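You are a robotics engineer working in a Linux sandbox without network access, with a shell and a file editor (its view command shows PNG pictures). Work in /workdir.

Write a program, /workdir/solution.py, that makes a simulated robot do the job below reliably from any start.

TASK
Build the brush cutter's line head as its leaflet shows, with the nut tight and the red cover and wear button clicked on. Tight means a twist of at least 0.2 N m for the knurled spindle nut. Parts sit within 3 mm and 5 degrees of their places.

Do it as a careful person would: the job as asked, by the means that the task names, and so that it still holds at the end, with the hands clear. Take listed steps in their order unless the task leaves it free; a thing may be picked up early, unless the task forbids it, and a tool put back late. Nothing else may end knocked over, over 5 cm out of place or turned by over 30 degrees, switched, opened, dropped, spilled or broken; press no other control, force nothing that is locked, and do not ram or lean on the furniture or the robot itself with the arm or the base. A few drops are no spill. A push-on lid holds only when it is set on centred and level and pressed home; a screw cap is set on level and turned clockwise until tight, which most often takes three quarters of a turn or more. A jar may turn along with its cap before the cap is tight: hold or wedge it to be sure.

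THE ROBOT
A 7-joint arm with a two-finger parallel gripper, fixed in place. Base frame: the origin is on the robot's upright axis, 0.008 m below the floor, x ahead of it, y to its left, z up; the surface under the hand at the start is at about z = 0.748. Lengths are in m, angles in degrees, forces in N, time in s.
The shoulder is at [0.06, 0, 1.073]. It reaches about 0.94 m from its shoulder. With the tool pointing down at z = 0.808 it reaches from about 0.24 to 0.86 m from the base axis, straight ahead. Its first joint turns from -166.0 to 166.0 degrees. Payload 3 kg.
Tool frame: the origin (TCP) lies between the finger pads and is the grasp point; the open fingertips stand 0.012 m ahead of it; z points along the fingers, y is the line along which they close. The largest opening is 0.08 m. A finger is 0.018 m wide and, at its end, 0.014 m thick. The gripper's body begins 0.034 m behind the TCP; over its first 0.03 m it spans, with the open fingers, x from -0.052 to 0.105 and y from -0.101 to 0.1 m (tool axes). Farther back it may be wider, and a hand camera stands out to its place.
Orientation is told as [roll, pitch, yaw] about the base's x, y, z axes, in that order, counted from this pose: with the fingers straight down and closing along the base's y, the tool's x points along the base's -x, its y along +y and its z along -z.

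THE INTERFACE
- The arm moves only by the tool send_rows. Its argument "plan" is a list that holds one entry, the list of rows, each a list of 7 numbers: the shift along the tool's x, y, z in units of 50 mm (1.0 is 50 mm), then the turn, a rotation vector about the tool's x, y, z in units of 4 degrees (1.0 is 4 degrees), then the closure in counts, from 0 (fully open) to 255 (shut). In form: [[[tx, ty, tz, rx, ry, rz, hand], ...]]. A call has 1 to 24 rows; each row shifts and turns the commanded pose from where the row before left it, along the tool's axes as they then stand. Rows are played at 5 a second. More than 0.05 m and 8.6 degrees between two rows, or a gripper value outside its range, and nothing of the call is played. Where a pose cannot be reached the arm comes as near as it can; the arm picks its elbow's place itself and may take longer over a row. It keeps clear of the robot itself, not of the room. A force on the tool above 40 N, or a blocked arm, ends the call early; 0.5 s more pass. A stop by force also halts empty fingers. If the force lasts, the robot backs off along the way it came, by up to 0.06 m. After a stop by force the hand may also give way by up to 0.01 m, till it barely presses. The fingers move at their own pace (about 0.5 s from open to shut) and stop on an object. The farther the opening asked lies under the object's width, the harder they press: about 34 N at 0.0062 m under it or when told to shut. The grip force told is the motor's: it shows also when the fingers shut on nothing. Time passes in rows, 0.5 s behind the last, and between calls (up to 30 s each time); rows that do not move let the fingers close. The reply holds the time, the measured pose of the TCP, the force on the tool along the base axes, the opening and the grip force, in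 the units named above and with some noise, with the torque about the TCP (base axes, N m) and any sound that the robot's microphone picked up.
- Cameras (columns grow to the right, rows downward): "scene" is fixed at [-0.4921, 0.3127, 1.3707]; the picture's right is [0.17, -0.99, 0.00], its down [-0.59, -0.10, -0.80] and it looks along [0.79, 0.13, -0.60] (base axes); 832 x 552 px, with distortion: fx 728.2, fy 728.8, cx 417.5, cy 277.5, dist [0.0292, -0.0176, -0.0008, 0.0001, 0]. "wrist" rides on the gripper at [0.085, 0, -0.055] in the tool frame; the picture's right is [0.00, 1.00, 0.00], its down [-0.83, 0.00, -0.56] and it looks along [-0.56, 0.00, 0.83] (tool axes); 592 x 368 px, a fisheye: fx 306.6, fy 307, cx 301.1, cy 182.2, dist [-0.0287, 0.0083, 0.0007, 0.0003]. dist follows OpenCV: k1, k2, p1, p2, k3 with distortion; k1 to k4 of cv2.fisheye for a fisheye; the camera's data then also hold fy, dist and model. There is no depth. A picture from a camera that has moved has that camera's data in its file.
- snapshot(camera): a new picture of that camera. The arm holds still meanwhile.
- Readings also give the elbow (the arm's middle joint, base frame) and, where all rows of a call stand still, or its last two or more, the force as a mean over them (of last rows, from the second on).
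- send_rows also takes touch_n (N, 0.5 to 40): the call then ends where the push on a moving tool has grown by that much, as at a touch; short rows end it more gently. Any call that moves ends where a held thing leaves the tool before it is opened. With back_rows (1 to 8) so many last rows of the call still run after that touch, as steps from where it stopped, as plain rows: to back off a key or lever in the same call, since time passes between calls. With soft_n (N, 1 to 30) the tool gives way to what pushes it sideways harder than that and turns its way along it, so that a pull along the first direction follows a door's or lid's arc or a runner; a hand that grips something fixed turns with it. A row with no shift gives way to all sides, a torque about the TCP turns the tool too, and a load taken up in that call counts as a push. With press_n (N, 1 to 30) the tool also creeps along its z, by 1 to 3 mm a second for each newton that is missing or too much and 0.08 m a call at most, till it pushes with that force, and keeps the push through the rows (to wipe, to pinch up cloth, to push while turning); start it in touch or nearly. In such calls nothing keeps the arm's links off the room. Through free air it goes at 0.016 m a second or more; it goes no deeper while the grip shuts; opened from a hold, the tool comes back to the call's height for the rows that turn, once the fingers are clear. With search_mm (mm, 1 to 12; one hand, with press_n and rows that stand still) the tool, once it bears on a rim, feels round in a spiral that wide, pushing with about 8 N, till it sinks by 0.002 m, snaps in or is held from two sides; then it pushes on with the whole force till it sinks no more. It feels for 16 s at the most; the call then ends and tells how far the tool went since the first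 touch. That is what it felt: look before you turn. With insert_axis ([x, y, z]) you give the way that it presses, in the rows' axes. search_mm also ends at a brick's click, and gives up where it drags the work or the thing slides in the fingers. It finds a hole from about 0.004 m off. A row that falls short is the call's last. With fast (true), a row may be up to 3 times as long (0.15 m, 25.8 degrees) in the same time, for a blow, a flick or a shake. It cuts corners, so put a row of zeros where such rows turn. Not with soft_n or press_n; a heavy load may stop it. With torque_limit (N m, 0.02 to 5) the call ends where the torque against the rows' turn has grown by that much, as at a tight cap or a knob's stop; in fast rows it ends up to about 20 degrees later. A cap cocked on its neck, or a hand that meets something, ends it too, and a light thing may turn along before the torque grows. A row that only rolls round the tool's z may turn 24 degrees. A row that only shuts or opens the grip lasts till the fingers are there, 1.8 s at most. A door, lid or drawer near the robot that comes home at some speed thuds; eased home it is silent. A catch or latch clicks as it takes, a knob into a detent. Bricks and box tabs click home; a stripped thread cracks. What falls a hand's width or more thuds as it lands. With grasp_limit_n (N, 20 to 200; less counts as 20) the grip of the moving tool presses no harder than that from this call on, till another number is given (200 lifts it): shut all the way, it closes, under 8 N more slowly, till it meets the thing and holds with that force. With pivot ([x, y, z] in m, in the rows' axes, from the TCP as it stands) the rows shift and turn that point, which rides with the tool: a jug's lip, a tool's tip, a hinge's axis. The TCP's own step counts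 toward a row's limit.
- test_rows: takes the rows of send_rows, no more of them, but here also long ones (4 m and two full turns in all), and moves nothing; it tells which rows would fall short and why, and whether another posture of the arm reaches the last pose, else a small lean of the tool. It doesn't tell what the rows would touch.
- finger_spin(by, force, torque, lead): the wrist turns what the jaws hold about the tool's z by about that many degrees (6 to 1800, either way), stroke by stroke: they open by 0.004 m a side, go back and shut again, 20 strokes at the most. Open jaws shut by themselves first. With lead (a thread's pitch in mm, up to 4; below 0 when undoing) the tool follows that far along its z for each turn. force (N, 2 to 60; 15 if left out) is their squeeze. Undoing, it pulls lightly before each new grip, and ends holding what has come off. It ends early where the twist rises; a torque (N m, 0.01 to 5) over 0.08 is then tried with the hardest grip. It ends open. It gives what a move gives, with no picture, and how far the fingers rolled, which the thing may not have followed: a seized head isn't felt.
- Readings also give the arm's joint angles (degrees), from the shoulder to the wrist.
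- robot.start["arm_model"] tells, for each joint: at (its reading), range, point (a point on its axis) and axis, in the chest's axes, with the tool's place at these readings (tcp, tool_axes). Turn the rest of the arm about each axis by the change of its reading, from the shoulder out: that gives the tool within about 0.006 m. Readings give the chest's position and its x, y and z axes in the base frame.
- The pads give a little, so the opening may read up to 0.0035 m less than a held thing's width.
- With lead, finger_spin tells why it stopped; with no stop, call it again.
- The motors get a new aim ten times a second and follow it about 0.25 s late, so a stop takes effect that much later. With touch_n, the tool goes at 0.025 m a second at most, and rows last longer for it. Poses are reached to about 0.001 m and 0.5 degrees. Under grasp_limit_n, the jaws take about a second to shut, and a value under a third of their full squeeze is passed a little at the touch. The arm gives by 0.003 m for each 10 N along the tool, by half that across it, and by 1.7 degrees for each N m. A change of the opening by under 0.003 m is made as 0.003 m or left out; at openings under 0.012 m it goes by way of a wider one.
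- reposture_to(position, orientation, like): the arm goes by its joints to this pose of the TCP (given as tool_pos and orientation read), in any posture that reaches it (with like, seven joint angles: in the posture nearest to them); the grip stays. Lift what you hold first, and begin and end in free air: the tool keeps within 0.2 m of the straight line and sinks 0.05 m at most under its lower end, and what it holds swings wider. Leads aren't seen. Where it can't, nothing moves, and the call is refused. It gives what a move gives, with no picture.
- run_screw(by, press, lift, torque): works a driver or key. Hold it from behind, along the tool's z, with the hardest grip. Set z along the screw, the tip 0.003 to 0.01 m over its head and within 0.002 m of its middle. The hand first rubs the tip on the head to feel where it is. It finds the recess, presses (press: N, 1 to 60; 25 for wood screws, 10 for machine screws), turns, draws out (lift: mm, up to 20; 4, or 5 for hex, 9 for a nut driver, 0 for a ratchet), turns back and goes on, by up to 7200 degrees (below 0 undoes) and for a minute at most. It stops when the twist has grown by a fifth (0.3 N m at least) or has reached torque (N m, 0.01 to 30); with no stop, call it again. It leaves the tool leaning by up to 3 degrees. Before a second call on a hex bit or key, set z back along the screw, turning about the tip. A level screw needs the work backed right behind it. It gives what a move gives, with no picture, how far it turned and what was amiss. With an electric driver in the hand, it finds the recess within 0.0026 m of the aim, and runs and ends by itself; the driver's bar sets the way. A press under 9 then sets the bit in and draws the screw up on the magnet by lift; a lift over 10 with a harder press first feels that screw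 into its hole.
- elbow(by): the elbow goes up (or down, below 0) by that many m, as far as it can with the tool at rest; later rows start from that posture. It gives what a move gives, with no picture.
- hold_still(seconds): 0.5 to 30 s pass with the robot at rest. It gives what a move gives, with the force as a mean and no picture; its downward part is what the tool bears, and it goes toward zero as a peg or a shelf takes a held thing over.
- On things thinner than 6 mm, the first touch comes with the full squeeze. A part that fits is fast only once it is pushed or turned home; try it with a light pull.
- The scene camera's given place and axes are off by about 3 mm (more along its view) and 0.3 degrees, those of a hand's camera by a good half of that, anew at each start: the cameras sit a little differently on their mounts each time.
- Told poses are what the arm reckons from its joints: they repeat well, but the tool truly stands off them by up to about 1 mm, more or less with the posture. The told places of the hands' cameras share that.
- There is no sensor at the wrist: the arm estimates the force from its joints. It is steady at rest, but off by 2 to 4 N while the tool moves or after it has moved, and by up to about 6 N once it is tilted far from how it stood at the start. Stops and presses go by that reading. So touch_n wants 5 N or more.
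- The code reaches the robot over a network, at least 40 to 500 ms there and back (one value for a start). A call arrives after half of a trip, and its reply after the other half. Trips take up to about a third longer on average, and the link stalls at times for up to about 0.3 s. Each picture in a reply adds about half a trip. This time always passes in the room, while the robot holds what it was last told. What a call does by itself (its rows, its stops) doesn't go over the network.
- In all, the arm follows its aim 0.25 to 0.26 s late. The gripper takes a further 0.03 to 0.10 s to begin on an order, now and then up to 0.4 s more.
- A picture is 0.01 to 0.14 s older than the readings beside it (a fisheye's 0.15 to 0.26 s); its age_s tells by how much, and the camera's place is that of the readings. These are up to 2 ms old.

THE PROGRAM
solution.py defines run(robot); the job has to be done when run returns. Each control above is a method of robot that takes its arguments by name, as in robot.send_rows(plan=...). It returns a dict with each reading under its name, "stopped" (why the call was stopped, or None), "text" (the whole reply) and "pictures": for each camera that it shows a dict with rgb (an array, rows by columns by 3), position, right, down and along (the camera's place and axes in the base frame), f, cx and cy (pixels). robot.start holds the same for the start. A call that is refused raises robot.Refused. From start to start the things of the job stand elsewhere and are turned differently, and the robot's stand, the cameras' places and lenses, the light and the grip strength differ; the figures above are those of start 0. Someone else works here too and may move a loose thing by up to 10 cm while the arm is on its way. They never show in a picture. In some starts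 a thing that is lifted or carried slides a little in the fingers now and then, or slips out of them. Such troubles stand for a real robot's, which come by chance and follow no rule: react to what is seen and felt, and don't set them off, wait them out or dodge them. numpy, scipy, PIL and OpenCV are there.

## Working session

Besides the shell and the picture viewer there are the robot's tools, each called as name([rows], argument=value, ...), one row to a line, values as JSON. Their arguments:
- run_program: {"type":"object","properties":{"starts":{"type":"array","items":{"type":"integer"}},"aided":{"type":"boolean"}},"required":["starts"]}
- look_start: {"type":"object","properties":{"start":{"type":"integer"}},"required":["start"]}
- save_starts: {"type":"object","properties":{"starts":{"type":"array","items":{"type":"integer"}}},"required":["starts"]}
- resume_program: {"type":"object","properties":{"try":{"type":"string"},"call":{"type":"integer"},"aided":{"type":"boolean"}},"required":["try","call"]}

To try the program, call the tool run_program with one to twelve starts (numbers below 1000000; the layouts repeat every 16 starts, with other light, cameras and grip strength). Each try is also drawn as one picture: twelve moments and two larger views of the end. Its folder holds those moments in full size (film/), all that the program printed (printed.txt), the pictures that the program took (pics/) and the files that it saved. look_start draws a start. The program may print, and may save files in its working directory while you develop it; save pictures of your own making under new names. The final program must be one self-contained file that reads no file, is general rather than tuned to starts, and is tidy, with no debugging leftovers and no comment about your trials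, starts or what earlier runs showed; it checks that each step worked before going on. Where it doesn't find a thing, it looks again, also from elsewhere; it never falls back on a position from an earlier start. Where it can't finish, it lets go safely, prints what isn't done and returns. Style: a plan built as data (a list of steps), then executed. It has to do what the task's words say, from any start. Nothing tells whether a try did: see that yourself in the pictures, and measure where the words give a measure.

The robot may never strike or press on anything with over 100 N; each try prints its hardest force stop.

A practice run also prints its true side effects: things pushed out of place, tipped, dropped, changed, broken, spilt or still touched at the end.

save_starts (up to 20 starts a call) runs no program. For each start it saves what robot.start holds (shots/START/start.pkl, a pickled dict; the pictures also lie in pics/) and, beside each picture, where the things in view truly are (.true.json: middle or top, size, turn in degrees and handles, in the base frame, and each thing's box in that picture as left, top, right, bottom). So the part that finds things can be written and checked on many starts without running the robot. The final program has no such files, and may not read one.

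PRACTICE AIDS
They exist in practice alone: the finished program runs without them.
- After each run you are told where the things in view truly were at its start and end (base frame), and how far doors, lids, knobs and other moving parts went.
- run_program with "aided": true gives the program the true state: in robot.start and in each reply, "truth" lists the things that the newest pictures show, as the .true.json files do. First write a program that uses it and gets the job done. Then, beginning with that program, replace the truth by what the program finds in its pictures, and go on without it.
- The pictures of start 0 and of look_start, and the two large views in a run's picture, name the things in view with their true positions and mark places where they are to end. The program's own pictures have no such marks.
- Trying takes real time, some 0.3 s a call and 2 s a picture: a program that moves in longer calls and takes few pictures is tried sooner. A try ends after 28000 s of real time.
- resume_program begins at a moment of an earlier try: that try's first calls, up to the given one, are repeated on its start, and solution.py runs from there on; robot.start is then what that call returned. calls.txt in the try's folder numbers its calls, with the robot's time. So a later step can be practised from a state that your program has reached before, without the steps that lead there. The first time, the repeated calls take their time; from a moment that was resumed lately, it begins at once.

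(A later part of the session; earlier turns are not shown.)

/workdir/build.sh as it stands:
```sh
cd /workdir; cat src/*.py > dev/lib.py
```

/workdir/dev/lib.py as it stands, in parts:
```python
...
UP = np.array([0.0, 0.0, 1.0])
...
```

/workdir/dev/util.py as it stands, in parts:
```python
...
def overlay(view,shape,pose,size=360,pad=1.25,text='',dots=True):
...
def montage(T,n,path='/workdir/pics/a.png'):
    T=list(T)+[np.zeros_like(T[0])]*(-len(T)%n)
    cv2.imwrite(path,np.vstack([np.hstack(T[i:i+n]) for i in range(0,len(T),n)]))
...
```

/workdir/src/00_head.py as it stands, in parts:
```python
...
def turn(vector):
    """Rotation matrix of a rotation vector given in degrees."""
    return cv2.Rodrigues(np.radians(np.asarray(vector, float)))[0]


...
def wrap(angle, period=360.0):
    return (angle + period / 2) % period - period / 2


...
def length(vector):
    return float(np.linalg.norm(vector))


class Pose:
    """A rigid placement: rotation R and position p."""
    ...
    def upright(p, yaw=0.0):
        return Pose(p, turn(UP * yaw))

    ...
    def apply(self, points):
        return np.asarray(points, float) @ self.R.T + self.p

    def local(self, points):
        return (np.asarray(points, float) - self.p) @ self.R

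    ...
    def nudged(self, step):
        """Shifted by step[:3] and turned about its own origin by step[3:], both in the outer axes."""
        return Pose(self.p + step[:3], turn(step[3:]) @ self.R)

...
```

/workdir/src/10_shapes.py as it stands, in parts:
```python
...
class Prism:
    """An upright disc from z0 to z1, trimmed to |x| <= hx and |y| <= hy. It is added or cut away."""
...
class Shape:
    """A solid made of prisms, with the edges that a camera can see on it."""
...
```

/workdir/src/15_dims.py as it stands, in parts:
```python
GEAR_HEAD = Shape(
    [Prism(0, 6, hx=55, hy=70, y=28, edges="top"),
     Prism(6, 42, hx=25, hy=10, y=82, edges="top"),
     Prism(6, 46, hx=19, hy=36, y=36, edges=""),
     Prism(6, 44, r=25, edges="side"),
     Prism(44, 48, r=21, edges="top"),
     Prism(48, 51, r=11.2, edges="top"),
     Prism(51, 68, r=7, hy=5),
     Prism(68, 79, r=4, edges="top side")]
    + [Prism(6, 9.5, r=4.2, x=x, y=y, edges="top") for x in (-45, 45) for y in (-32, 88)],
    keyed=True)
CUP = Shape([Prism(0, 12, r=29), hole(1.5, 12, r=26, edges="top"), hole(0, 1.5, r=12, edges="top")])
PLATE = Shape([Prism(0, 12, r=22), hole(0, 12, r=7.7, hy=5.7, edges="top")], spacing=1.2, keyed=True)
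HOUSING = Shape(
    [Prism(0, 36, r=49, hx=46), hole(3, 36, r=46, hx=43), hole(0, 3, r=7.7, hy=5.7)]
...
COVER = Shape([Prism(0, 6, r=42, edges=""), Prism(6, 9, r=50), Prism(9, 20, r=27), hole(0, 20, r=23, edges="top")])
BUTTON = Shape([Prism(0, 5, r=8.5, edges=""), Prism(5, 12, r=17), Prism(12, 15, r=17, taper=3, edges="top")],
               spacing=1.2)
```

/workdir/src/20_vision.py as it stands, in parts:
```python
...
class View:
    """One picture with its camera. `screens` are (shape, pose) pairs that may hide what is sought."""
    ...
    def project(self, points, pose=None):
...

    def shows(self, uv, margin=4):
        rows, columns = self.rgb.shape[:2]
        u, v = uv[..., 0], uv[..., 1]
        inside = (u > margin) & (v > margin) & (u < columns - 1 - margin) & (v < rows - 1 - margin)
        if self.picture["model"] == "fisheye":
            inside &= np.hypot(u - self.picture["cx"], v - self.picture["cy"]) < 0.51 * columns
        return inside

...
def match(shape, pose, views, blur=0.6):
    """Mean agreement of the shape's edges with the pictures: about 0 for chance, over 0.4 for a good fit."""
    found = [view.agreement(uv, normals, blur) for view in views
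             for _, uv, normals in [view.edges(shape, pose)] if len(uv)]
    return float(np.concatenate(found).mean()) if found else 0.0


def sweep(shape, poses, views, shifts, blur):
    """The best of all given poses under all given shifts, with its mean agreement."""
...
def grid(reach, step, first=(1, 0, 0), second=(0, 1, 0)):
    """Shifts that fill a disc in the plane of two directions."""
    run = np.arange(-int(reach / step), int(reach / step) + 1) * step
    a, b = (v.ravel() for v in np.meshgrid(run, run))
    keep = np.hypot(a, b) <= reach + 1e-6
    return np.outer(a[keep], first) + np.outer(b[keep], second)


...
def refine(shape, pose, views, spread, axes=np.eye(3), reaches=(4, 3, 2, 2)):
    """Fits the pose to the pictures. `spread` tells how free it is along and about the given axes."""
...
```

```bash
cd /workdir; grep -v -e chest -e elbow -e joint runs/*_start0/printed.txt -h | tail -n 95 | grep -v '^err'
```

```text
[0. 0. 0.] err [ 0.1 -0.1 -0.1] z 0.8499 [0.0, 0.2, 59.8] [-0.2, 0.2, 1.6] None 3.7
[0. 0. 0.] err [ 0.1 -0.1  0. ] z 0.85 [0.0, 0.2, 59.8] [-0.3, 0.2, 1.6] None 4.6
[0.3 0.  0. ] err [-0.2 -0.1 -0.1] z 0.8499 [0.0, 0.2, 59.8] [-0.2, 0.1, 1.6] None 5.4
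[0.3 0.  0. ] err [ 0.3  0.1 -0.1] z 0.8499 [0.0, 0.2, 59.8] [-0.4, -0.6, 0.8] None 6.3
[0.3 0.  0. ] err [-0.   0.1 -0.1] z 0.8499 [0.0, 0.2, 59.8] [-0.4, -0.6, 0.8] None 7.2
[-0.3  0.   0. ] err [ 0.3  0.1 -0.1] z 0.8499 [0.0, 0.2, 59.8] [-0.4, -0.7, 0.8] None 8.1
[-0.3  0.   0. ] err [-0.1 -0.1  0. ] z 0.85 [0.0, 0.2, 59.8] [0.4, -0.9, -0.1] None 9.0
[-0.3  0.   0. ] err [ 0.1 -0.1  0.1] z 0.8501 [0.0, 0.2, 59.8] [0.3, -1.0, -0.1] None 9.9
[0.  0.5 0. ] err [ 0.1 -0.6  0.1] z 0.8501 [0.0, 0.2, 59.8] [0.3, -1.0, -0.1] None 10.8
[0.  0.5 0. ] err [0.  0.1 0.2] z 0.8502 [0.0, 0.2, 59.8] [0.6, -0.8, 0.2] None 11.7
[ 0.  -0.5  0. ] err [0.1 0.6 0.2] z 0.8502 [0.0, 0.2, 59.8] [0.7, -0.8, 0.2] None 12.5
[ 0.  0. -2.] err [-0.1  0.1  0.6] z 0.8486 [0.0, 0.2, 59.8] [0.9, -1.0, 0.6] None 13.4
[ 0.  0. -2.] err [0.1 0.4 0.4] z 0.8464 [0.0, 0.2, 59.8] [0.8, -0.3, 1.0] None 14.3
[ 0.  0. -2.] err [-0.1  0.3  0. ] z 0.844 [0.0, 0.2, 59.8] [1.2, -0.3, 1.5] None 15.2
[  0.   0. -10.] err [0.  0.5 0.1] z 0.8341 [0.0, 0.2, 59.8] [0.4, -0.4, -0.7] None 16.1
[  0.   0. -10.] err [-0.1  0.4  0.9] z 0.8249 [0.0, 0.2, 59.8] [-0.1, -0.9, 2.1] None 17.0
[0. 0. 0.] err [-0.2  0.3  0.9] z 0.8249 [0.0, 0.2, 59.8] [-0.1, -0.9, 2.2] None 17.9
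[ 0.  0. 10.] err [-0.3  0.2 -0.2] z 0.8338 [0.0, 0.2, 59.8] [1.6, -1.3, 0.0] None 18.8
[20.  0.  0.] err [-0.   0.  -0.1] z 0.8339 [0.0, 0.2, 59.9] [0.4, -0.9, 0.5] None 19.6
[0. 0. 0.] err [-0.2 -0.1 -0.1] z 0.8339 [0.0, 0.2, 59.8] [0.8, -0.8, 0.3] None 20.5
[-20.   0.   0.] err [ 0.   0.3 -0.1] z 0.8339 [-0.1, 0.1, 59.8] [2.4, -1.0, 1.1] None 21.4
[0. 0. 0.] err [ 0.3  0.2 -0.3] z 0.8337 [0.0, 0.2, 59.8] [2.3, -1.0, 1.1] None 22.2
[  0.   0. -30.] err [0.5 0.2 0.3] z 0.8043 [0.0, 0.2, 59.8] [1.3, -1.5, -1.0] None 23.3
[  0.   0. -20.] err [0.  0.8 0.3] z 0.7843 [0.0, 0.2, 59.8] [0.5, -2.5, 0.3] None 24.3
0.06 64 0.0599 0.0 25.6
0.04 128 0.04 0.1 27.1
0.02 191 0.0199 0.1 28.5
0.012 217 0.012 0.0 30.0
0.008 230 0.0081 0.0 31.5
0.0 255 0.0 26.6 33.0
clock: 35.0
tool_pos: [0.34, 0.361, 0.7843]
orientation: [0.0, 0.2, 59.8]
force: [0.4, -2.5, 0.2]
mean force: [0.34, -2.46, 0.22]
ft_torque: [0.29, 0.0, 0.07]
finger_gap: 0.0
gripper_force: 26.3
[  0.   0. -35.] err [ 0.   0.7 11.4] z 0.7604 [0.0, 0.2, 59.8] [-1.1, -1.7, 0.0] stopped in row 12: the force on the tool changed by as much as was asked; the commanded pose now lies on the row's line, as far along as the tool got 38.0
clock: 38.0
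tool_pos: [0.34, 0.3611, 0.7604]
orientation: [0.0, 0.2, 59.8]
force: [-1.1, -1.7, 0.0]
ft_torque: [0.04, -0.01, 0.2]
finger_gap: 0.0
gripper_force: 26.7
stopped in row 12: the force on the tool changed by as much as was asked; the commanded pose now lies on the row's line, as far along as the tool got
[0. 0. 0.] err [ 0.   0.7 11.4] z 0.7604 [0.0, 0.2, 59.8] [-1.1, -1.5, -0.2] None 39.3
[0. 0. 0.] err [ 0.   0.7 11.4] z 0.7604 [0.0, 0.2, 59.8] [-1.1, -1.4, -0.3] None 40.6
[ 0.  0. -1.] err [ 0.1  0.5 12.4] z 0.7604 [0.0, 0.0, 59.9] [-1.7, 0.9, 2.1] None 41.5
[0. 0. 0.] err [ 0.1  0.4 12.4] z 0.7604 [0.0, 0.1, 59.8] [-1.5, -0.9, 2.8] None 42.8
[ 0.  0. -2.] err [ 0.1  0.4 14.4] z 0.7604 [0.0, 0.0, 59.8] [-2.7, -2.4, 7.4] None 43.6
[0. 0. 0.] err [ 0.1  0.4 14.4] z 0.7604 [0.0, 0.0, 59.8] [-2.7, -2.3, 7.9] None 44.9
[ 0.  0. -2.] err [ 0.1  0.4 16.4] z 0.7604 [0.0, 0.0, 59.8] [-3.8, -3.8, 13.4] None 45.8
[0. 0. 0.] err [ 0.1  0.4 16.4] z 0.7604 [0.0, 0.0, 59.8] [-3.8, -3.8, 13.2] None 47.0
[0. 0. 3.] err [ 0.1  0.4 13.4] z 0.7604 [0.0, 0.1, 59.8] [-2.2, -1.7, 5.6] None 47.9
[0. 0. 0.] err [ 0.1  0.4 13.4] z 0.7604 [0.0, 0.0, 59.8] [-2.0, -1.6, 5.4] None 49.2
[ 0.  0. 10.] err [-0.3 -0.5 10.5] z 0.7675 [0.0, 0.2, 59.8] [-0.1, -1.7, 0.8] None 50.1
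[0. 0. 0.] err [-0.1 -0.1 10.8] z 0.7678 [0.0, 0.2, 59.8] [0.1, -1.8, 0.5] None 51.3
[  0.   0. -20.] err [ 0.2  0.3 23.4] z 0.7604 [0.0, 0.2, 59.8] [0.3, -0.5, -0.2] stopped in row 11: the force on the tool changed by as much as was asked; the commanded pose now lies on the row's line, as far along as the tool got 54.3
[0. 0. 0.] err [ 0.2  0.3 23.4] z 0.7604 [0.0, 0.2, 59.8] [0.2, -0.3, -0.6] None 55.6
[0. 0. 0.] err [ 0.2  0.2 23.4] z 0.7604 [0.0, 0.0, 59.8] [-3.2, -4.8, 14.9] None 58.3
clock: 58.3
tool_pos: [0.3402, 0.3606, 0.7604]
orientation: [0.0, 0.0, 59.8]
force: [-3.2, -4.8, 14.9]
mean force: [-3.14, -4.69, 14.8]
ft_torque: [-0.01, 0.0, 0.13]
finger_gap: 0.0
gripper_force: 26.2
[0. 0. 0.] err [ 0.2  0.2 23.4] z 0.7604 [0.0, 0.0, 59.8] [-3.2, -4.7, 15.0] None 59.5
[ 0.  0. 40.] err [-0.2  0.3 17.3] z 0.7943 [0.0, 0.1, 59.8] [-0.2, -0.8, -0.6] None 60.4
[0. 0. 0.] err [-0.3  0.1 17.8] z 0.7948 [0.0, 0.2, 59.8] [0.1, -1.1, -0.2] None 61.7
{'stopped': None, 'text': 'would fall short: row 1 (row 1: the arm is stretched; short by 0.151 m and 0.0 degrees; no clear posture reaches the last pose from here)', 'would fall short': 'row 1 (row 1: the arm is stretched; short by 0.151 m and 0.0 degrees; no clear posture reaches the last pose from here)', 'truth': [{'name': 'grass cup', 'centre': [0.238, 0.379, 0.754], 'size': [0.058, 0.058, 0.012], 'yaw': 17.0, 'tilt': 0, 'foot_top_z': [0.748, 0.76]}, {'name': 'drive plate', 'centre': [-0.03, 0.656, 0.754], 'size': [0.044, 0.044, 0.012], 'yaw': 68.0, 'tilt': 0, 'foot_top_z': [0.748, 0.76]}, {'name': 'spool housing', 'centre': [0.02, 0.451, 0.766], 'size': [0.092, 0.098, 0.036], 'yaw': 132.0, 'tilt': 0, 'foot_top_z': [0.748, 0.784]}, {'name': 'line eyelet', 'centre': [0.388, 0.59, 0.758], 'size': [0.01, 0.017, 0.019], 'yaw': 94.0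, 'tilt': 0, 'foot_top_z': [0.748, 0.767]}, {'name': 'line eyelet', 'centre': [0.095, 0.751, 0.758], 'size': [0.01, 0.017, 0.019], 'yaw': -101.0, 'tilt': 0, 'foot_top_z': [0.748, 0.767]}, {'name': 'bump spring', 'centre': [0.432, 0.425, 0.759], 'size': [0.023, 0.023, 0.021], 'yaw': -51.0, 'tilt': 0, 'foot_top_z': [0.748, 0.769]}, {'name': 'wound line spool', 'centre': [0.355, 0.468, 0.767], 'size': [0.064, 0.064, 0.038], 'yaw': -177.0, 'tilt': 0, 'foot_top_z': [0.748, 0.786]}, {'name': 'bump knob', 'centre': [0.53, 0.341, 0.762], 'size': [0.05, 0.05, 0.028], 'yaw': 105.0, 'tilt': 0, 'foot_top_z': [0.748, 0.776]}, {'name': 'knurled spindle nut', 'centre': [0.146, 0.406, 0.759], 'size': [0.026, 0.026, 0.022], 'yaw': -153.0, 'tilt': 0, 'foot_top_z': [0.748, 0.77]}, {'name': 'spool cover', 'centre': [0.499, 0.515, 0.758], 'size': [0.1, 0.1, 0.02], 'yaw': -31.0, 'tilt': 0, 'foot_top_z': [0.748, 0.768]}, {'name': 'wear button', 'centre': [0.098, 0.597, 0.756], 'size': [0.034, 0.034, 0.015], 'yaw': -59.0, 'tilt': 0, 'foot_top_z': [0.748, 0.763]}, {'name': 'base gasket', 'centre': [0.634, 0.343, 0.764], 'size': [0.06, 0.056, 0.002], 'yaw': -7.0, 'tilt': 0, 'foot_top_z': [0.763, 0.765]}, {'name': 'cylinder head', 'centre': [0.664, 0.47, 0.762], 'size': [0.064, 0.058, 0.028], 'yaw': -7.0, 'tilt': 0, 'foot_top_z': [0.748, 0.776]}, {'name': 'copper head gasket', 'centre': [0.723, 0.332, 0.764], 'size': [0.054, 0.054, 0.001], 'yaw': -7.0, 'tilt': 0, 'foot_top_z': [0.763, 0.764]}, {'name': 'line head leaflet', 'centre': [0.344, 0.768, 0.881], 'size': [0.42, 0.193, 0.265], 'yaw': -5.0, 'tilt': 0, 'foot_top_z': [0.748, 1.014]}, {'name': 'cylinder barrel', 'centre': [0.768, 0.455, 0.772], 'size': [0.064, 0.064, 0.048], 'yaw': -7.0, 'tilt': 0, 'foot_top_z': [0.748, 0.796]}], 'pictures': {}}
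{'stopped': None, 'text': 'every row is in reach', 'every row is in reach': '', 'truth': [{'name': 'grass cup', 'centre': [0.238, 0.379, 0.754], 'size': [0.058, 0.058, 0.012], 'yaw': 17.0, 'tilt': 0, 'foot_top_z': [0.748, 0.76]}, {'name': 'drive plate', 'centre': [-0.03, 0.656, 0.754], 'size': [0.044, 0.044, 0.012], 'yaw': 68.0, 'tilt': 0, 'foot_top_z': [0.748, 0.76]}, {'name': 'spool housing', 'centre': [0.02, 0.451, 0.766], 'size': [0.092, 0.098, 0.036], 'yaw': 132.0, 'tilt': 0, 'foot_top_z': [0.748, 0.784]}, {'name': 'line eyelet', 'centre': [0.388, 0.59, 0.758], 'size': [0.01, 0.017, 0.019], 'yaw': 94.0, 'tilt': 0, 'foot_top_z': [0.748, 0.767]}, {'name': 'line eyelet', 'centre': [0.095, 0.751, 0.758], 'size': [0.01, 0.017, 0.019], 'yaw': -101.0, 'tilt': 0, 'foot_top_z': [0.748, 0.767]}, {'name': 'bump spring', 'centre': [0.432, 0.425, 0.759], 'size': [0.023, 0.023, 0.021], 'yaw': -51.0, 'tilt': 0, 'foot_top_z': [0.748, 0.769]}, {'name': 'wound line spool', 'centre': [0.355, 0.468, 0.767], 'size': [0.064, 0.064, 0.038], 'yaw': -177.0, 'tilt': 0, 'foot_top_z': [0.748, 0.786]}, {'name': 'bump knob', 'centre': [0.53, 0.341, 0.762], 'size': [0.05, 0.05, 0.028], 'yaw': 105.0, 'tilt': 0, 'foot_top_z': [0.748, 0.776]}, {'name': 'knurled spindle nut', 'centre': [0.146, 0.406, 0.759], 'size': [0.026, 0.026, 0.022], 'yaw': -153.0, 'tilt': 0, 'foot_top_z': [0.748, 0.77]}, {'name': 'spool cover', 'centre': [0.499, 0.515, 0.758], 'size': [0.1, 0.1, 0.02], 'yaw': -31.0, 'tilt': 0, 'foot_top_z': [0.748, 0.768]}, {'name': 'wear button', 'centre': [0.098, 0.597, 0.756], 'size': [0.034, 0.034, 0.015], 'yaw': -59.0, 'tilt': 0, 'foot_top_z': [0.748, 0.763]}, {'name': 'base gasket', 'centre': [0.634, 0.343, 0.764], 'size': [0.06, 0.056, 0.002], 'yaw': -7.0, 'tilt': 0, 'foot_top_z': [0.763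, 0.765]}, {'name': 'cylinder head', 'centre': [0.664, 0.47, 0.762], 'size': [0.064, 0.058, 0.028], 'yaw': -7.0, 'tilt': 0, 'foot_top_z': [0.748, 0.776]}, {'name': 'copper head gasket', 'centre': [0.723, 0.332, 0.764], 'size': [0.054, 0.054, 0.001], 'yaw': -7.0, 'tilt': 0, 'foot_top_z': [0.763, 0.764]}, {'name': 'line head leaflet', 'centre': [0.344, 0.768, 0.881], 'size': [0.42, 0.193, 0.265], 'yaw': -5.0, 'tilt': 0, 'foot_top_z': [0.748, 1.014]}, {'name': 'cylinder barrel', 'centre': [0.768, 0.455, 0.772], 'size': [0.064, 0.064, 0.048], 'yaw': -7.0, 'tilt': 0, 'foot_top_z': [0.748, 0.796]}], 'pictures': {}}
```

```bash
cd /workdir; python3 - <<'EOF'
import re
s=open('src/15_dims.py').read()
s=s[s.index('CUP = '):]
s='''GEAR_HEAD = Shape(
    [Prism(0, 6, hx=56.2, hy=70, y=29.2, edges="top foot"),
     Prism(6, 41, hx=25.3, hy=11, y=82.5, edges="top"),
     Prism(6, 46, hx=19, hy=36, y=36, edges=""),
     Prism(6, 44, r=24.7, edges="side"),
     Prism(44, 50, r=20, edges="top"),
     Prism(50, 53, r=10.2, edges="top"),
     Prism(53, 69, r=6.8, hy=5),
     Prism(69, 80.4, r=3.8, edges="top side")]
    + [Prism(6, 10.8, r=4.6, x=x, y=y, edges="top") for x in (-45.2, 45.2) for y in (-30.5, 88)],
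    keyed=True)
LEAFLET = Shape([Prism(-2, 0, hx=210, hy=163, y=163, edges="top")], spacing=8, keyed=True)
LEAFLET_SLOPE = Pose(R=turn((54, 0, 0)))
'''+s
s=s.replace('Prism(0, 5, r=8.5, edges=""), Prism(5, 12, r=17), Prism(12, 15, r=17, taper=3','Prism(0, 6, r=8.5, edges=""), Prism(6, 12, r=17), Prism(12, 15, r=17, taper=3')
open('src/15_dims.py','w').write(s)
s=open('src/20_vision.py').read()
s=s.replace('''    def shows(self''','''    def onto_level(self, uv, z):
        """Where the ray through a pixel meets the level z."""
        lens = self.picture
        matrix = np.array([[lens["f"], 0, lens["cx"]], [0, lens["fy"], lens["cy"]], [0, 0, 1]])
        undistort = cv2.fisheye.undistortPoints if lens["model"] == "fisheye" else cv2.undistortPoints
        flat = undistort(np.array([[uv]], float), matrix, np.array(lens["dist"], float))
        ray = self.pose.R @ np.append(flat.ravel(), 1)
        return self.pose.p + ray * (z - self.pose.p[2]) / min(ray[2], -1e-3)

    def shows(self''')
open('src/20_vision.py','w').write(s)
EOF
cat > src/30_find.py <<'EOF'
# ---------------------------------------------------------------- finding

FIXED = 1e-3
ON_BENCH = (10, 10, FIXED, FIXED, FIXED, 10)
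LEVEL = (10, 10, 10, FIXED, FIXED, 10)


def find_gear_head(view, level):
    """The best fit of the gear head to any green patch of the picture, if the bench is at about that level."""
    r, g, b = cv2.split(cv2.GaussianBlur(view.rgb, (0, 0), 1.5).astype(np.float32))
    green = cv2.morphologyEx(((g > 1.2 * r + 5) & (g > 1.1 * b)).astype(np.uint8), cv2.MORPH_CLOSE, np.ones((5, 5)))
    patches = cv2.findContours(green, cv2.RETR_EXTERNAL, cv2.CHAIN_APPROX_SIMPLE)[0]
    best = (0.0, None)
    for patch in sorted(patches, key=cv2.contourArea, reverse=True)[:4]:
        middle = view.onto_level(cv2.minAreaRect(patch)[0], level + 8) - 8 * UP
        if cv2.contourArea(patch) < 200 or length(middle[:2]) > 1000:
            continue
        guesses = [Pose.upright(middle, yaw) @ Pose((0, -29, 0)) for yaw in range(0, 360, 5)]
        pose = refine(GEAR_HEAD, sweep(GEAR_HEAD, guesses, [view], grid(36, 2.5), 1.3)[1], [view], ON_BENCH)
        best = max(best, (match(GEAR_HEAD, pose, [view]), pose), key=lambda fit: fit[0])
    return best


def find_leaflet(views, head):
    """Fit of the leaflet's card, which leans back behind the gear head; the origin is the middle of its foot."""
    guesses = [head @ Pose.upright((x, 170, 0), yaw) @ LEAFLET_SLOPE for x in (-60, 30, 120) for yaw in range(-30, 31, 2)]
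    pose = sweep(LEAFLET, guesses, views, grid(80, 4), 1.8)[1]
    guesses = [pose.nudged(np.r_[0, 0, 0, UP * yaw]) for yaw in np.arange(-3, 3.1, 0.5)]
    pose = refine(LEAFLET, sweep(LEAFLET, guesses, views, grid(16, 1.5), 1.3)[1], views, LEVEL)
    return match(LEAFLET, pose, views, 1.3), pose


EOF
sh build.sh; cat > dev/t4.py <<'EOF'
from util import *
import os
T=[];allp=[]
for s in sorted(map(int,os.listdir('shots'))):
    d=pickle.load(open(f'shots/{s}/start.pkl','rb')); th=json.load(open(f'shots/{s}/pics/000_scene.true.json'))['things']
    v=View(d['pictures']['scene']); z=th[0]['foot_top_z'][0]*1000; t0=time.time()
    sc0,p0=find_gear_head(v,745)
    sc,p=find_gear_head(v,z); sl,l=find_leaflet([v],p)
    q=p.local(np.array([t['centre'] for t in th[:11]])*1000); allp.append(q)
    print(s,'%.2f %.2f'%(sc0,sc),p.p.round(),round(p.yaw),round(length(p.p[:2]-[60,0])),'leaf %.2f'%sl,p.local(l.p).round(),round(wrap(l.yaw-p.yaw)),q.min(0)[:2].round(),q.max(0)[:2].round(),'%.1fs'%(time.time()-t0))
    if s<6: T.append(overlay(v,LEAFLET,l,400,1.05))
montage(T,3)
EOF
python3 dev/t4.py
```

```text
0 0.66 0.65 [246. 508. 748.] -7 541 leaf 0.40 [ 93. 174.   2.] 2 [-292. -131.] [302. 223.] 1.9s
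1 0.60 0.62 [499. 278. 743.] -42 520 leaf 0.46 [ 19. 185.  -0.] 2 [-304. -159.] [304. 132.] 3.9s
2 0.48 0.55 [327. 579. 737.] -1 638 leaf 0.46 [ 60. 144.   2.] -7 [-277. -201.] [293. 117.] 3.9s
3 0.62 0.67 [520. 344. 736.] -41 575 leaf 0.51 [ 71. 177.  -4.] -7 [-266. -172.] [310. 250.] 4.0s
4 0.68 0.68 [568. 311. 744.] -40 595 leaf 0.42 [ 81. 175.  -4.] -2 [-288. -157.] [291. 138.] 3.0s
5 0.74 0.74 [561. 255. 744.] -46 562 leaf 0.51 [-20. 146.  -4.] -6 [-269. -156.] [279. 175.] 2.8s
6 0.58 0.70 [603. 270. 731.] -50 606 leaf 0.49 [-33. 190.   1.] -5 [-283. -171.] [302. 142.] 4.1s
7 0.57 0.65 [551. 380. 731.] -40 621 leaf 0.56 [  5. 165.  -0.] 0 [-281. -156.] [278. 119.] 3.0s
8 0.59 0.70 [302. 525. 732.] -5 578 leaf 0.39 [ 32. 145.   3.] -5 [-293. -178.] [224. 136.] 1.8s
9 0.66 0.67 [279. 591. 734.] -3 630 leaf 0.46 [ 84. 116.  -0.] -3 [-276. -198.] [291. 165.] 2.9s
10 0.52 0.63 [ 229. -525.  732.] -135 551 leaf 0.41 [ 51. 175.   4.] 6 [-314. -188.] [320. 107.] 3.9s
11 0.70 0.70 [267. 532. 745.] 0 570 leaf 0.45 [ 40. 183.  -5.] -7 [-283. -152.] [258. 239.] 4.0s
12 0.55 0.59 [603. 317. 736.] -47 629 leaf 0.44 [ 69. 188.  -1.] 1 [-260. -190.] [298. 186.] 4.3s
13 0.65 0.64 [215. 600. 743.] 0 620 leaf 0.49 [-47. 131.  -4.] 4 [-287. -176.] [314.  56.] 2.9s
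14 0.58 0.68 [699. 320. 735.] -40 714 leaf 0.48 [ 78. 177.   3.] 2 [-237. -224.] [289. 111.] 4.0s
15 0.65 0.68 [656. 341. 739.] -47 687 leaf 0.50 [ 12. 138.   3.] 9 [-286. -181.] [264. 111.] 3.8s
16 0.67 0.73 [240. 518. 731.] -7 548 leaf 0.46 [ 82. 175.  -5.] -3 [-284. -142.] [308. 215.] 4.5s
17 0.64 0.64 [494. 278. 745.] -42 516 leaf 0.46 [ 17. 186.  -0.] 2 [-301. -154.] [308. 135.] 3.1s
18 0.67 0.66 [320. 579. 746.] -1 635 leaf 0.46 [ 57. 143.   2.] -8 [-270. -201.] [300. 118.] 3.7s
19 0.51 0.61 [510. 347. 733.] -40 568 leaf 0.45 [ 52. 173.   4.] -3 [-255. -167.] [319. 256.] 1.8s
20 0.70 0.74 [567. 316. 735.] -40 598 leaf 0.52 [ 68. 171.   3.] -2 [-283. -161.] [296. 136.] 4.3s
21 0.65 0.63 [561. 252. 749.] -46 561 leaf 0.47 [-12. 185.  -3.] -11 [-272. -154.] [276. 176.] 4.1s
22 0.58 0.61 [601. 268. 741.] -50 604 leaf 0.51 [-40. 188.   5.] -5 [-282. -168.] [302. 145.] 4.0s
23 0.61 0.62 [558. 375. 742.] -39 623 leaf 0.47 [ -1. 163.   1.] 0 [-290. -154.] [270. 120.] 3.9s
24 0.66 0.66 [301. 515. 745.] -5 568 leaf 0.49 [ 13. 185.   2.] -5 [-293. -169.] [225. 146.] 3.9s
25 0.53 0.56 [304. 573. 732.] -3 623 leaf 0.52 [ 67. 153.   1.] -2 [-302. -182.] [266. 181.] 4.0s
26 0.67 0.68 [518. 232. 744.] -46 513 leaf 0.51 [ 78. 133.   4.] 6 [-307. -189.] [327. 108.] 2.8s
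27 0.62 0.70 [251. 531. 741.] 0 565 leaf 0.47 [ 42. 182.   1.] -3 [-265. -150.] [274. 241.] 3.7s
28 0.62 0.62 [622. 317. 744.] -47 645 leaf 0.44 [ 68. 192.  -3.] 1 [-271. -203.] [287. 171.] 1.9s
29 0.54 0.63 [229. 587. 734.] -1 611 leaf 0.44 [-43. 157.   4.] 2 [-300. -164.] [301.  70.] 3.0s
30 0.68 0.66 [262. 716. 749.] 5 744 leaf 0.44 [ 85. 181.  -4.] 2 [-231. -220.] [295. 114.] 3.9s
31 0.72 0.71 [649. 338. 748.] -47 679 leaf 0.51 [31. 96.  2.] 9 [-283. -174.] [267. 118.] 5.1s
46 0.55 0.62 [680. 313. 731.] -40 695 leaf 0.49 [ 58. 175.   3.] 2 [-229. -208.] [298. 127.] 2.7s
62 0.62 0.66 [686. 313. 738.] -40 700 leaf 0.62 [ 71. 172.   6.] 2 [-232. -210.] [294. 125.] 3.4s
```

View /workdir/pics/a.png

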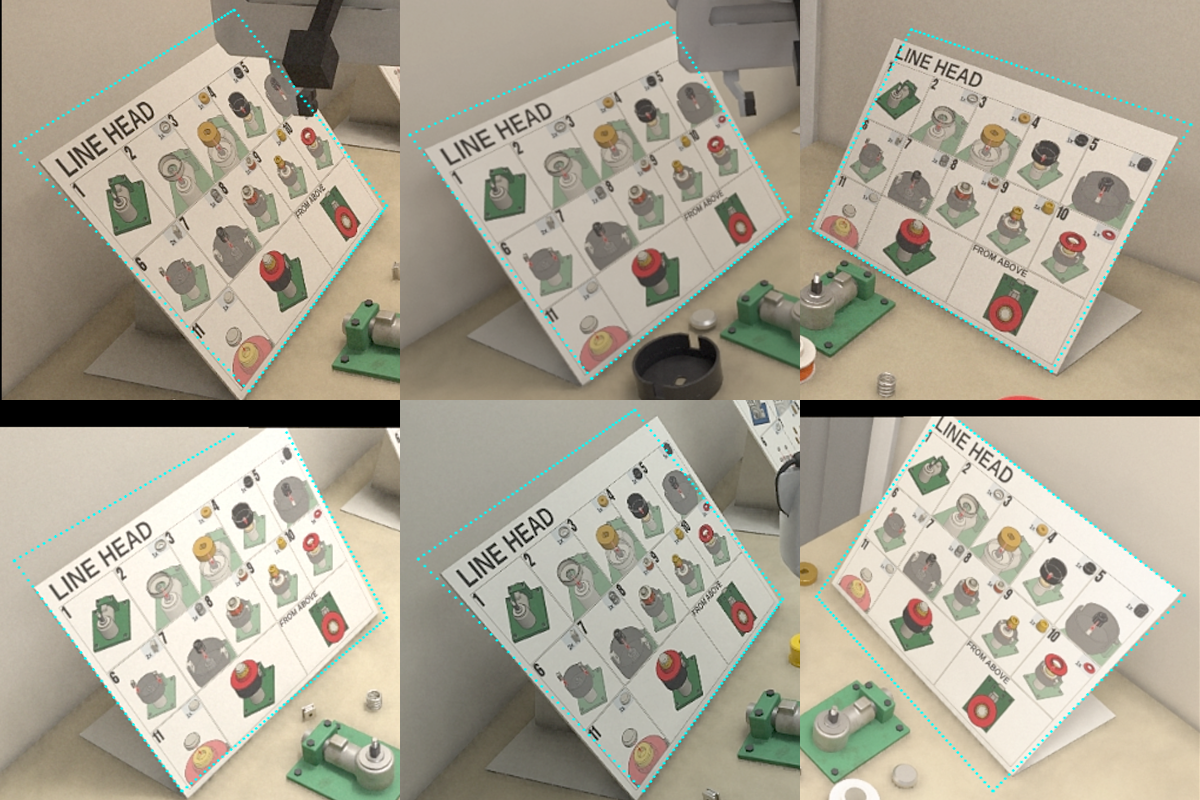

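```bash
cd /workdir; cat > dev/t5.py <<'EOF'
from util import *
from scipy.optimize import least_squares
D={2:([(461,270),(667,390),(768,190),(529,107)],737),3:([(246,308),(405,158),(326,-5),(120,134)],736),9:([(479,270),(626,381),(717,229),(545,138)],734),12:([(226,346),(354,204),(270,62),(90,174)],736)}
V={s:View(pickle.load(open(f'shots/{s}/start.pkl','rb'))['pictures']['scene']) for s in D}
def f(x):
    r=[]
    for i,s in enumerate(D):
        p=Pose.upright([x[3+3*i],x[4+3*i],D[s][1]+x[2]],x[5+3*i])@Pose(R=turn((x[0],0,0)))
        r.append((V[s].project(p.apply([(-210,0,0),(210,0,0),(210,x[1],0),(-210,x[1],0)]))-D[s][0]).ravel())
    return np.concatenate(r)
r=least_squares(f,[55,300,0,380,720,0,680,430,-45,360,730,0,780,400,-45],loss='soft_l1'); print(r.x,r.fun)
EOF
python3 dev/t5.py
```

```text
[ 60.45 303.58  -4.07 393.9  726.8   -7.33 683.54 436.09 -43.97 362.99 744.74  -4.81 778.98 405.55 -46.96] [-0.01  0.08  0.18 -0.73 -0.33  0.55  0.21  0.89 -0.03  1.42 -0.07 -0.61  0.01  0.24  0.06 -0.8   1.25 -0.79  0.45 -0.06 -0.69  0.23 -0.58  1.99  0.58  0.82  0.71  0.33
 -0.56 -1.56 -0.5  -1.16]
```

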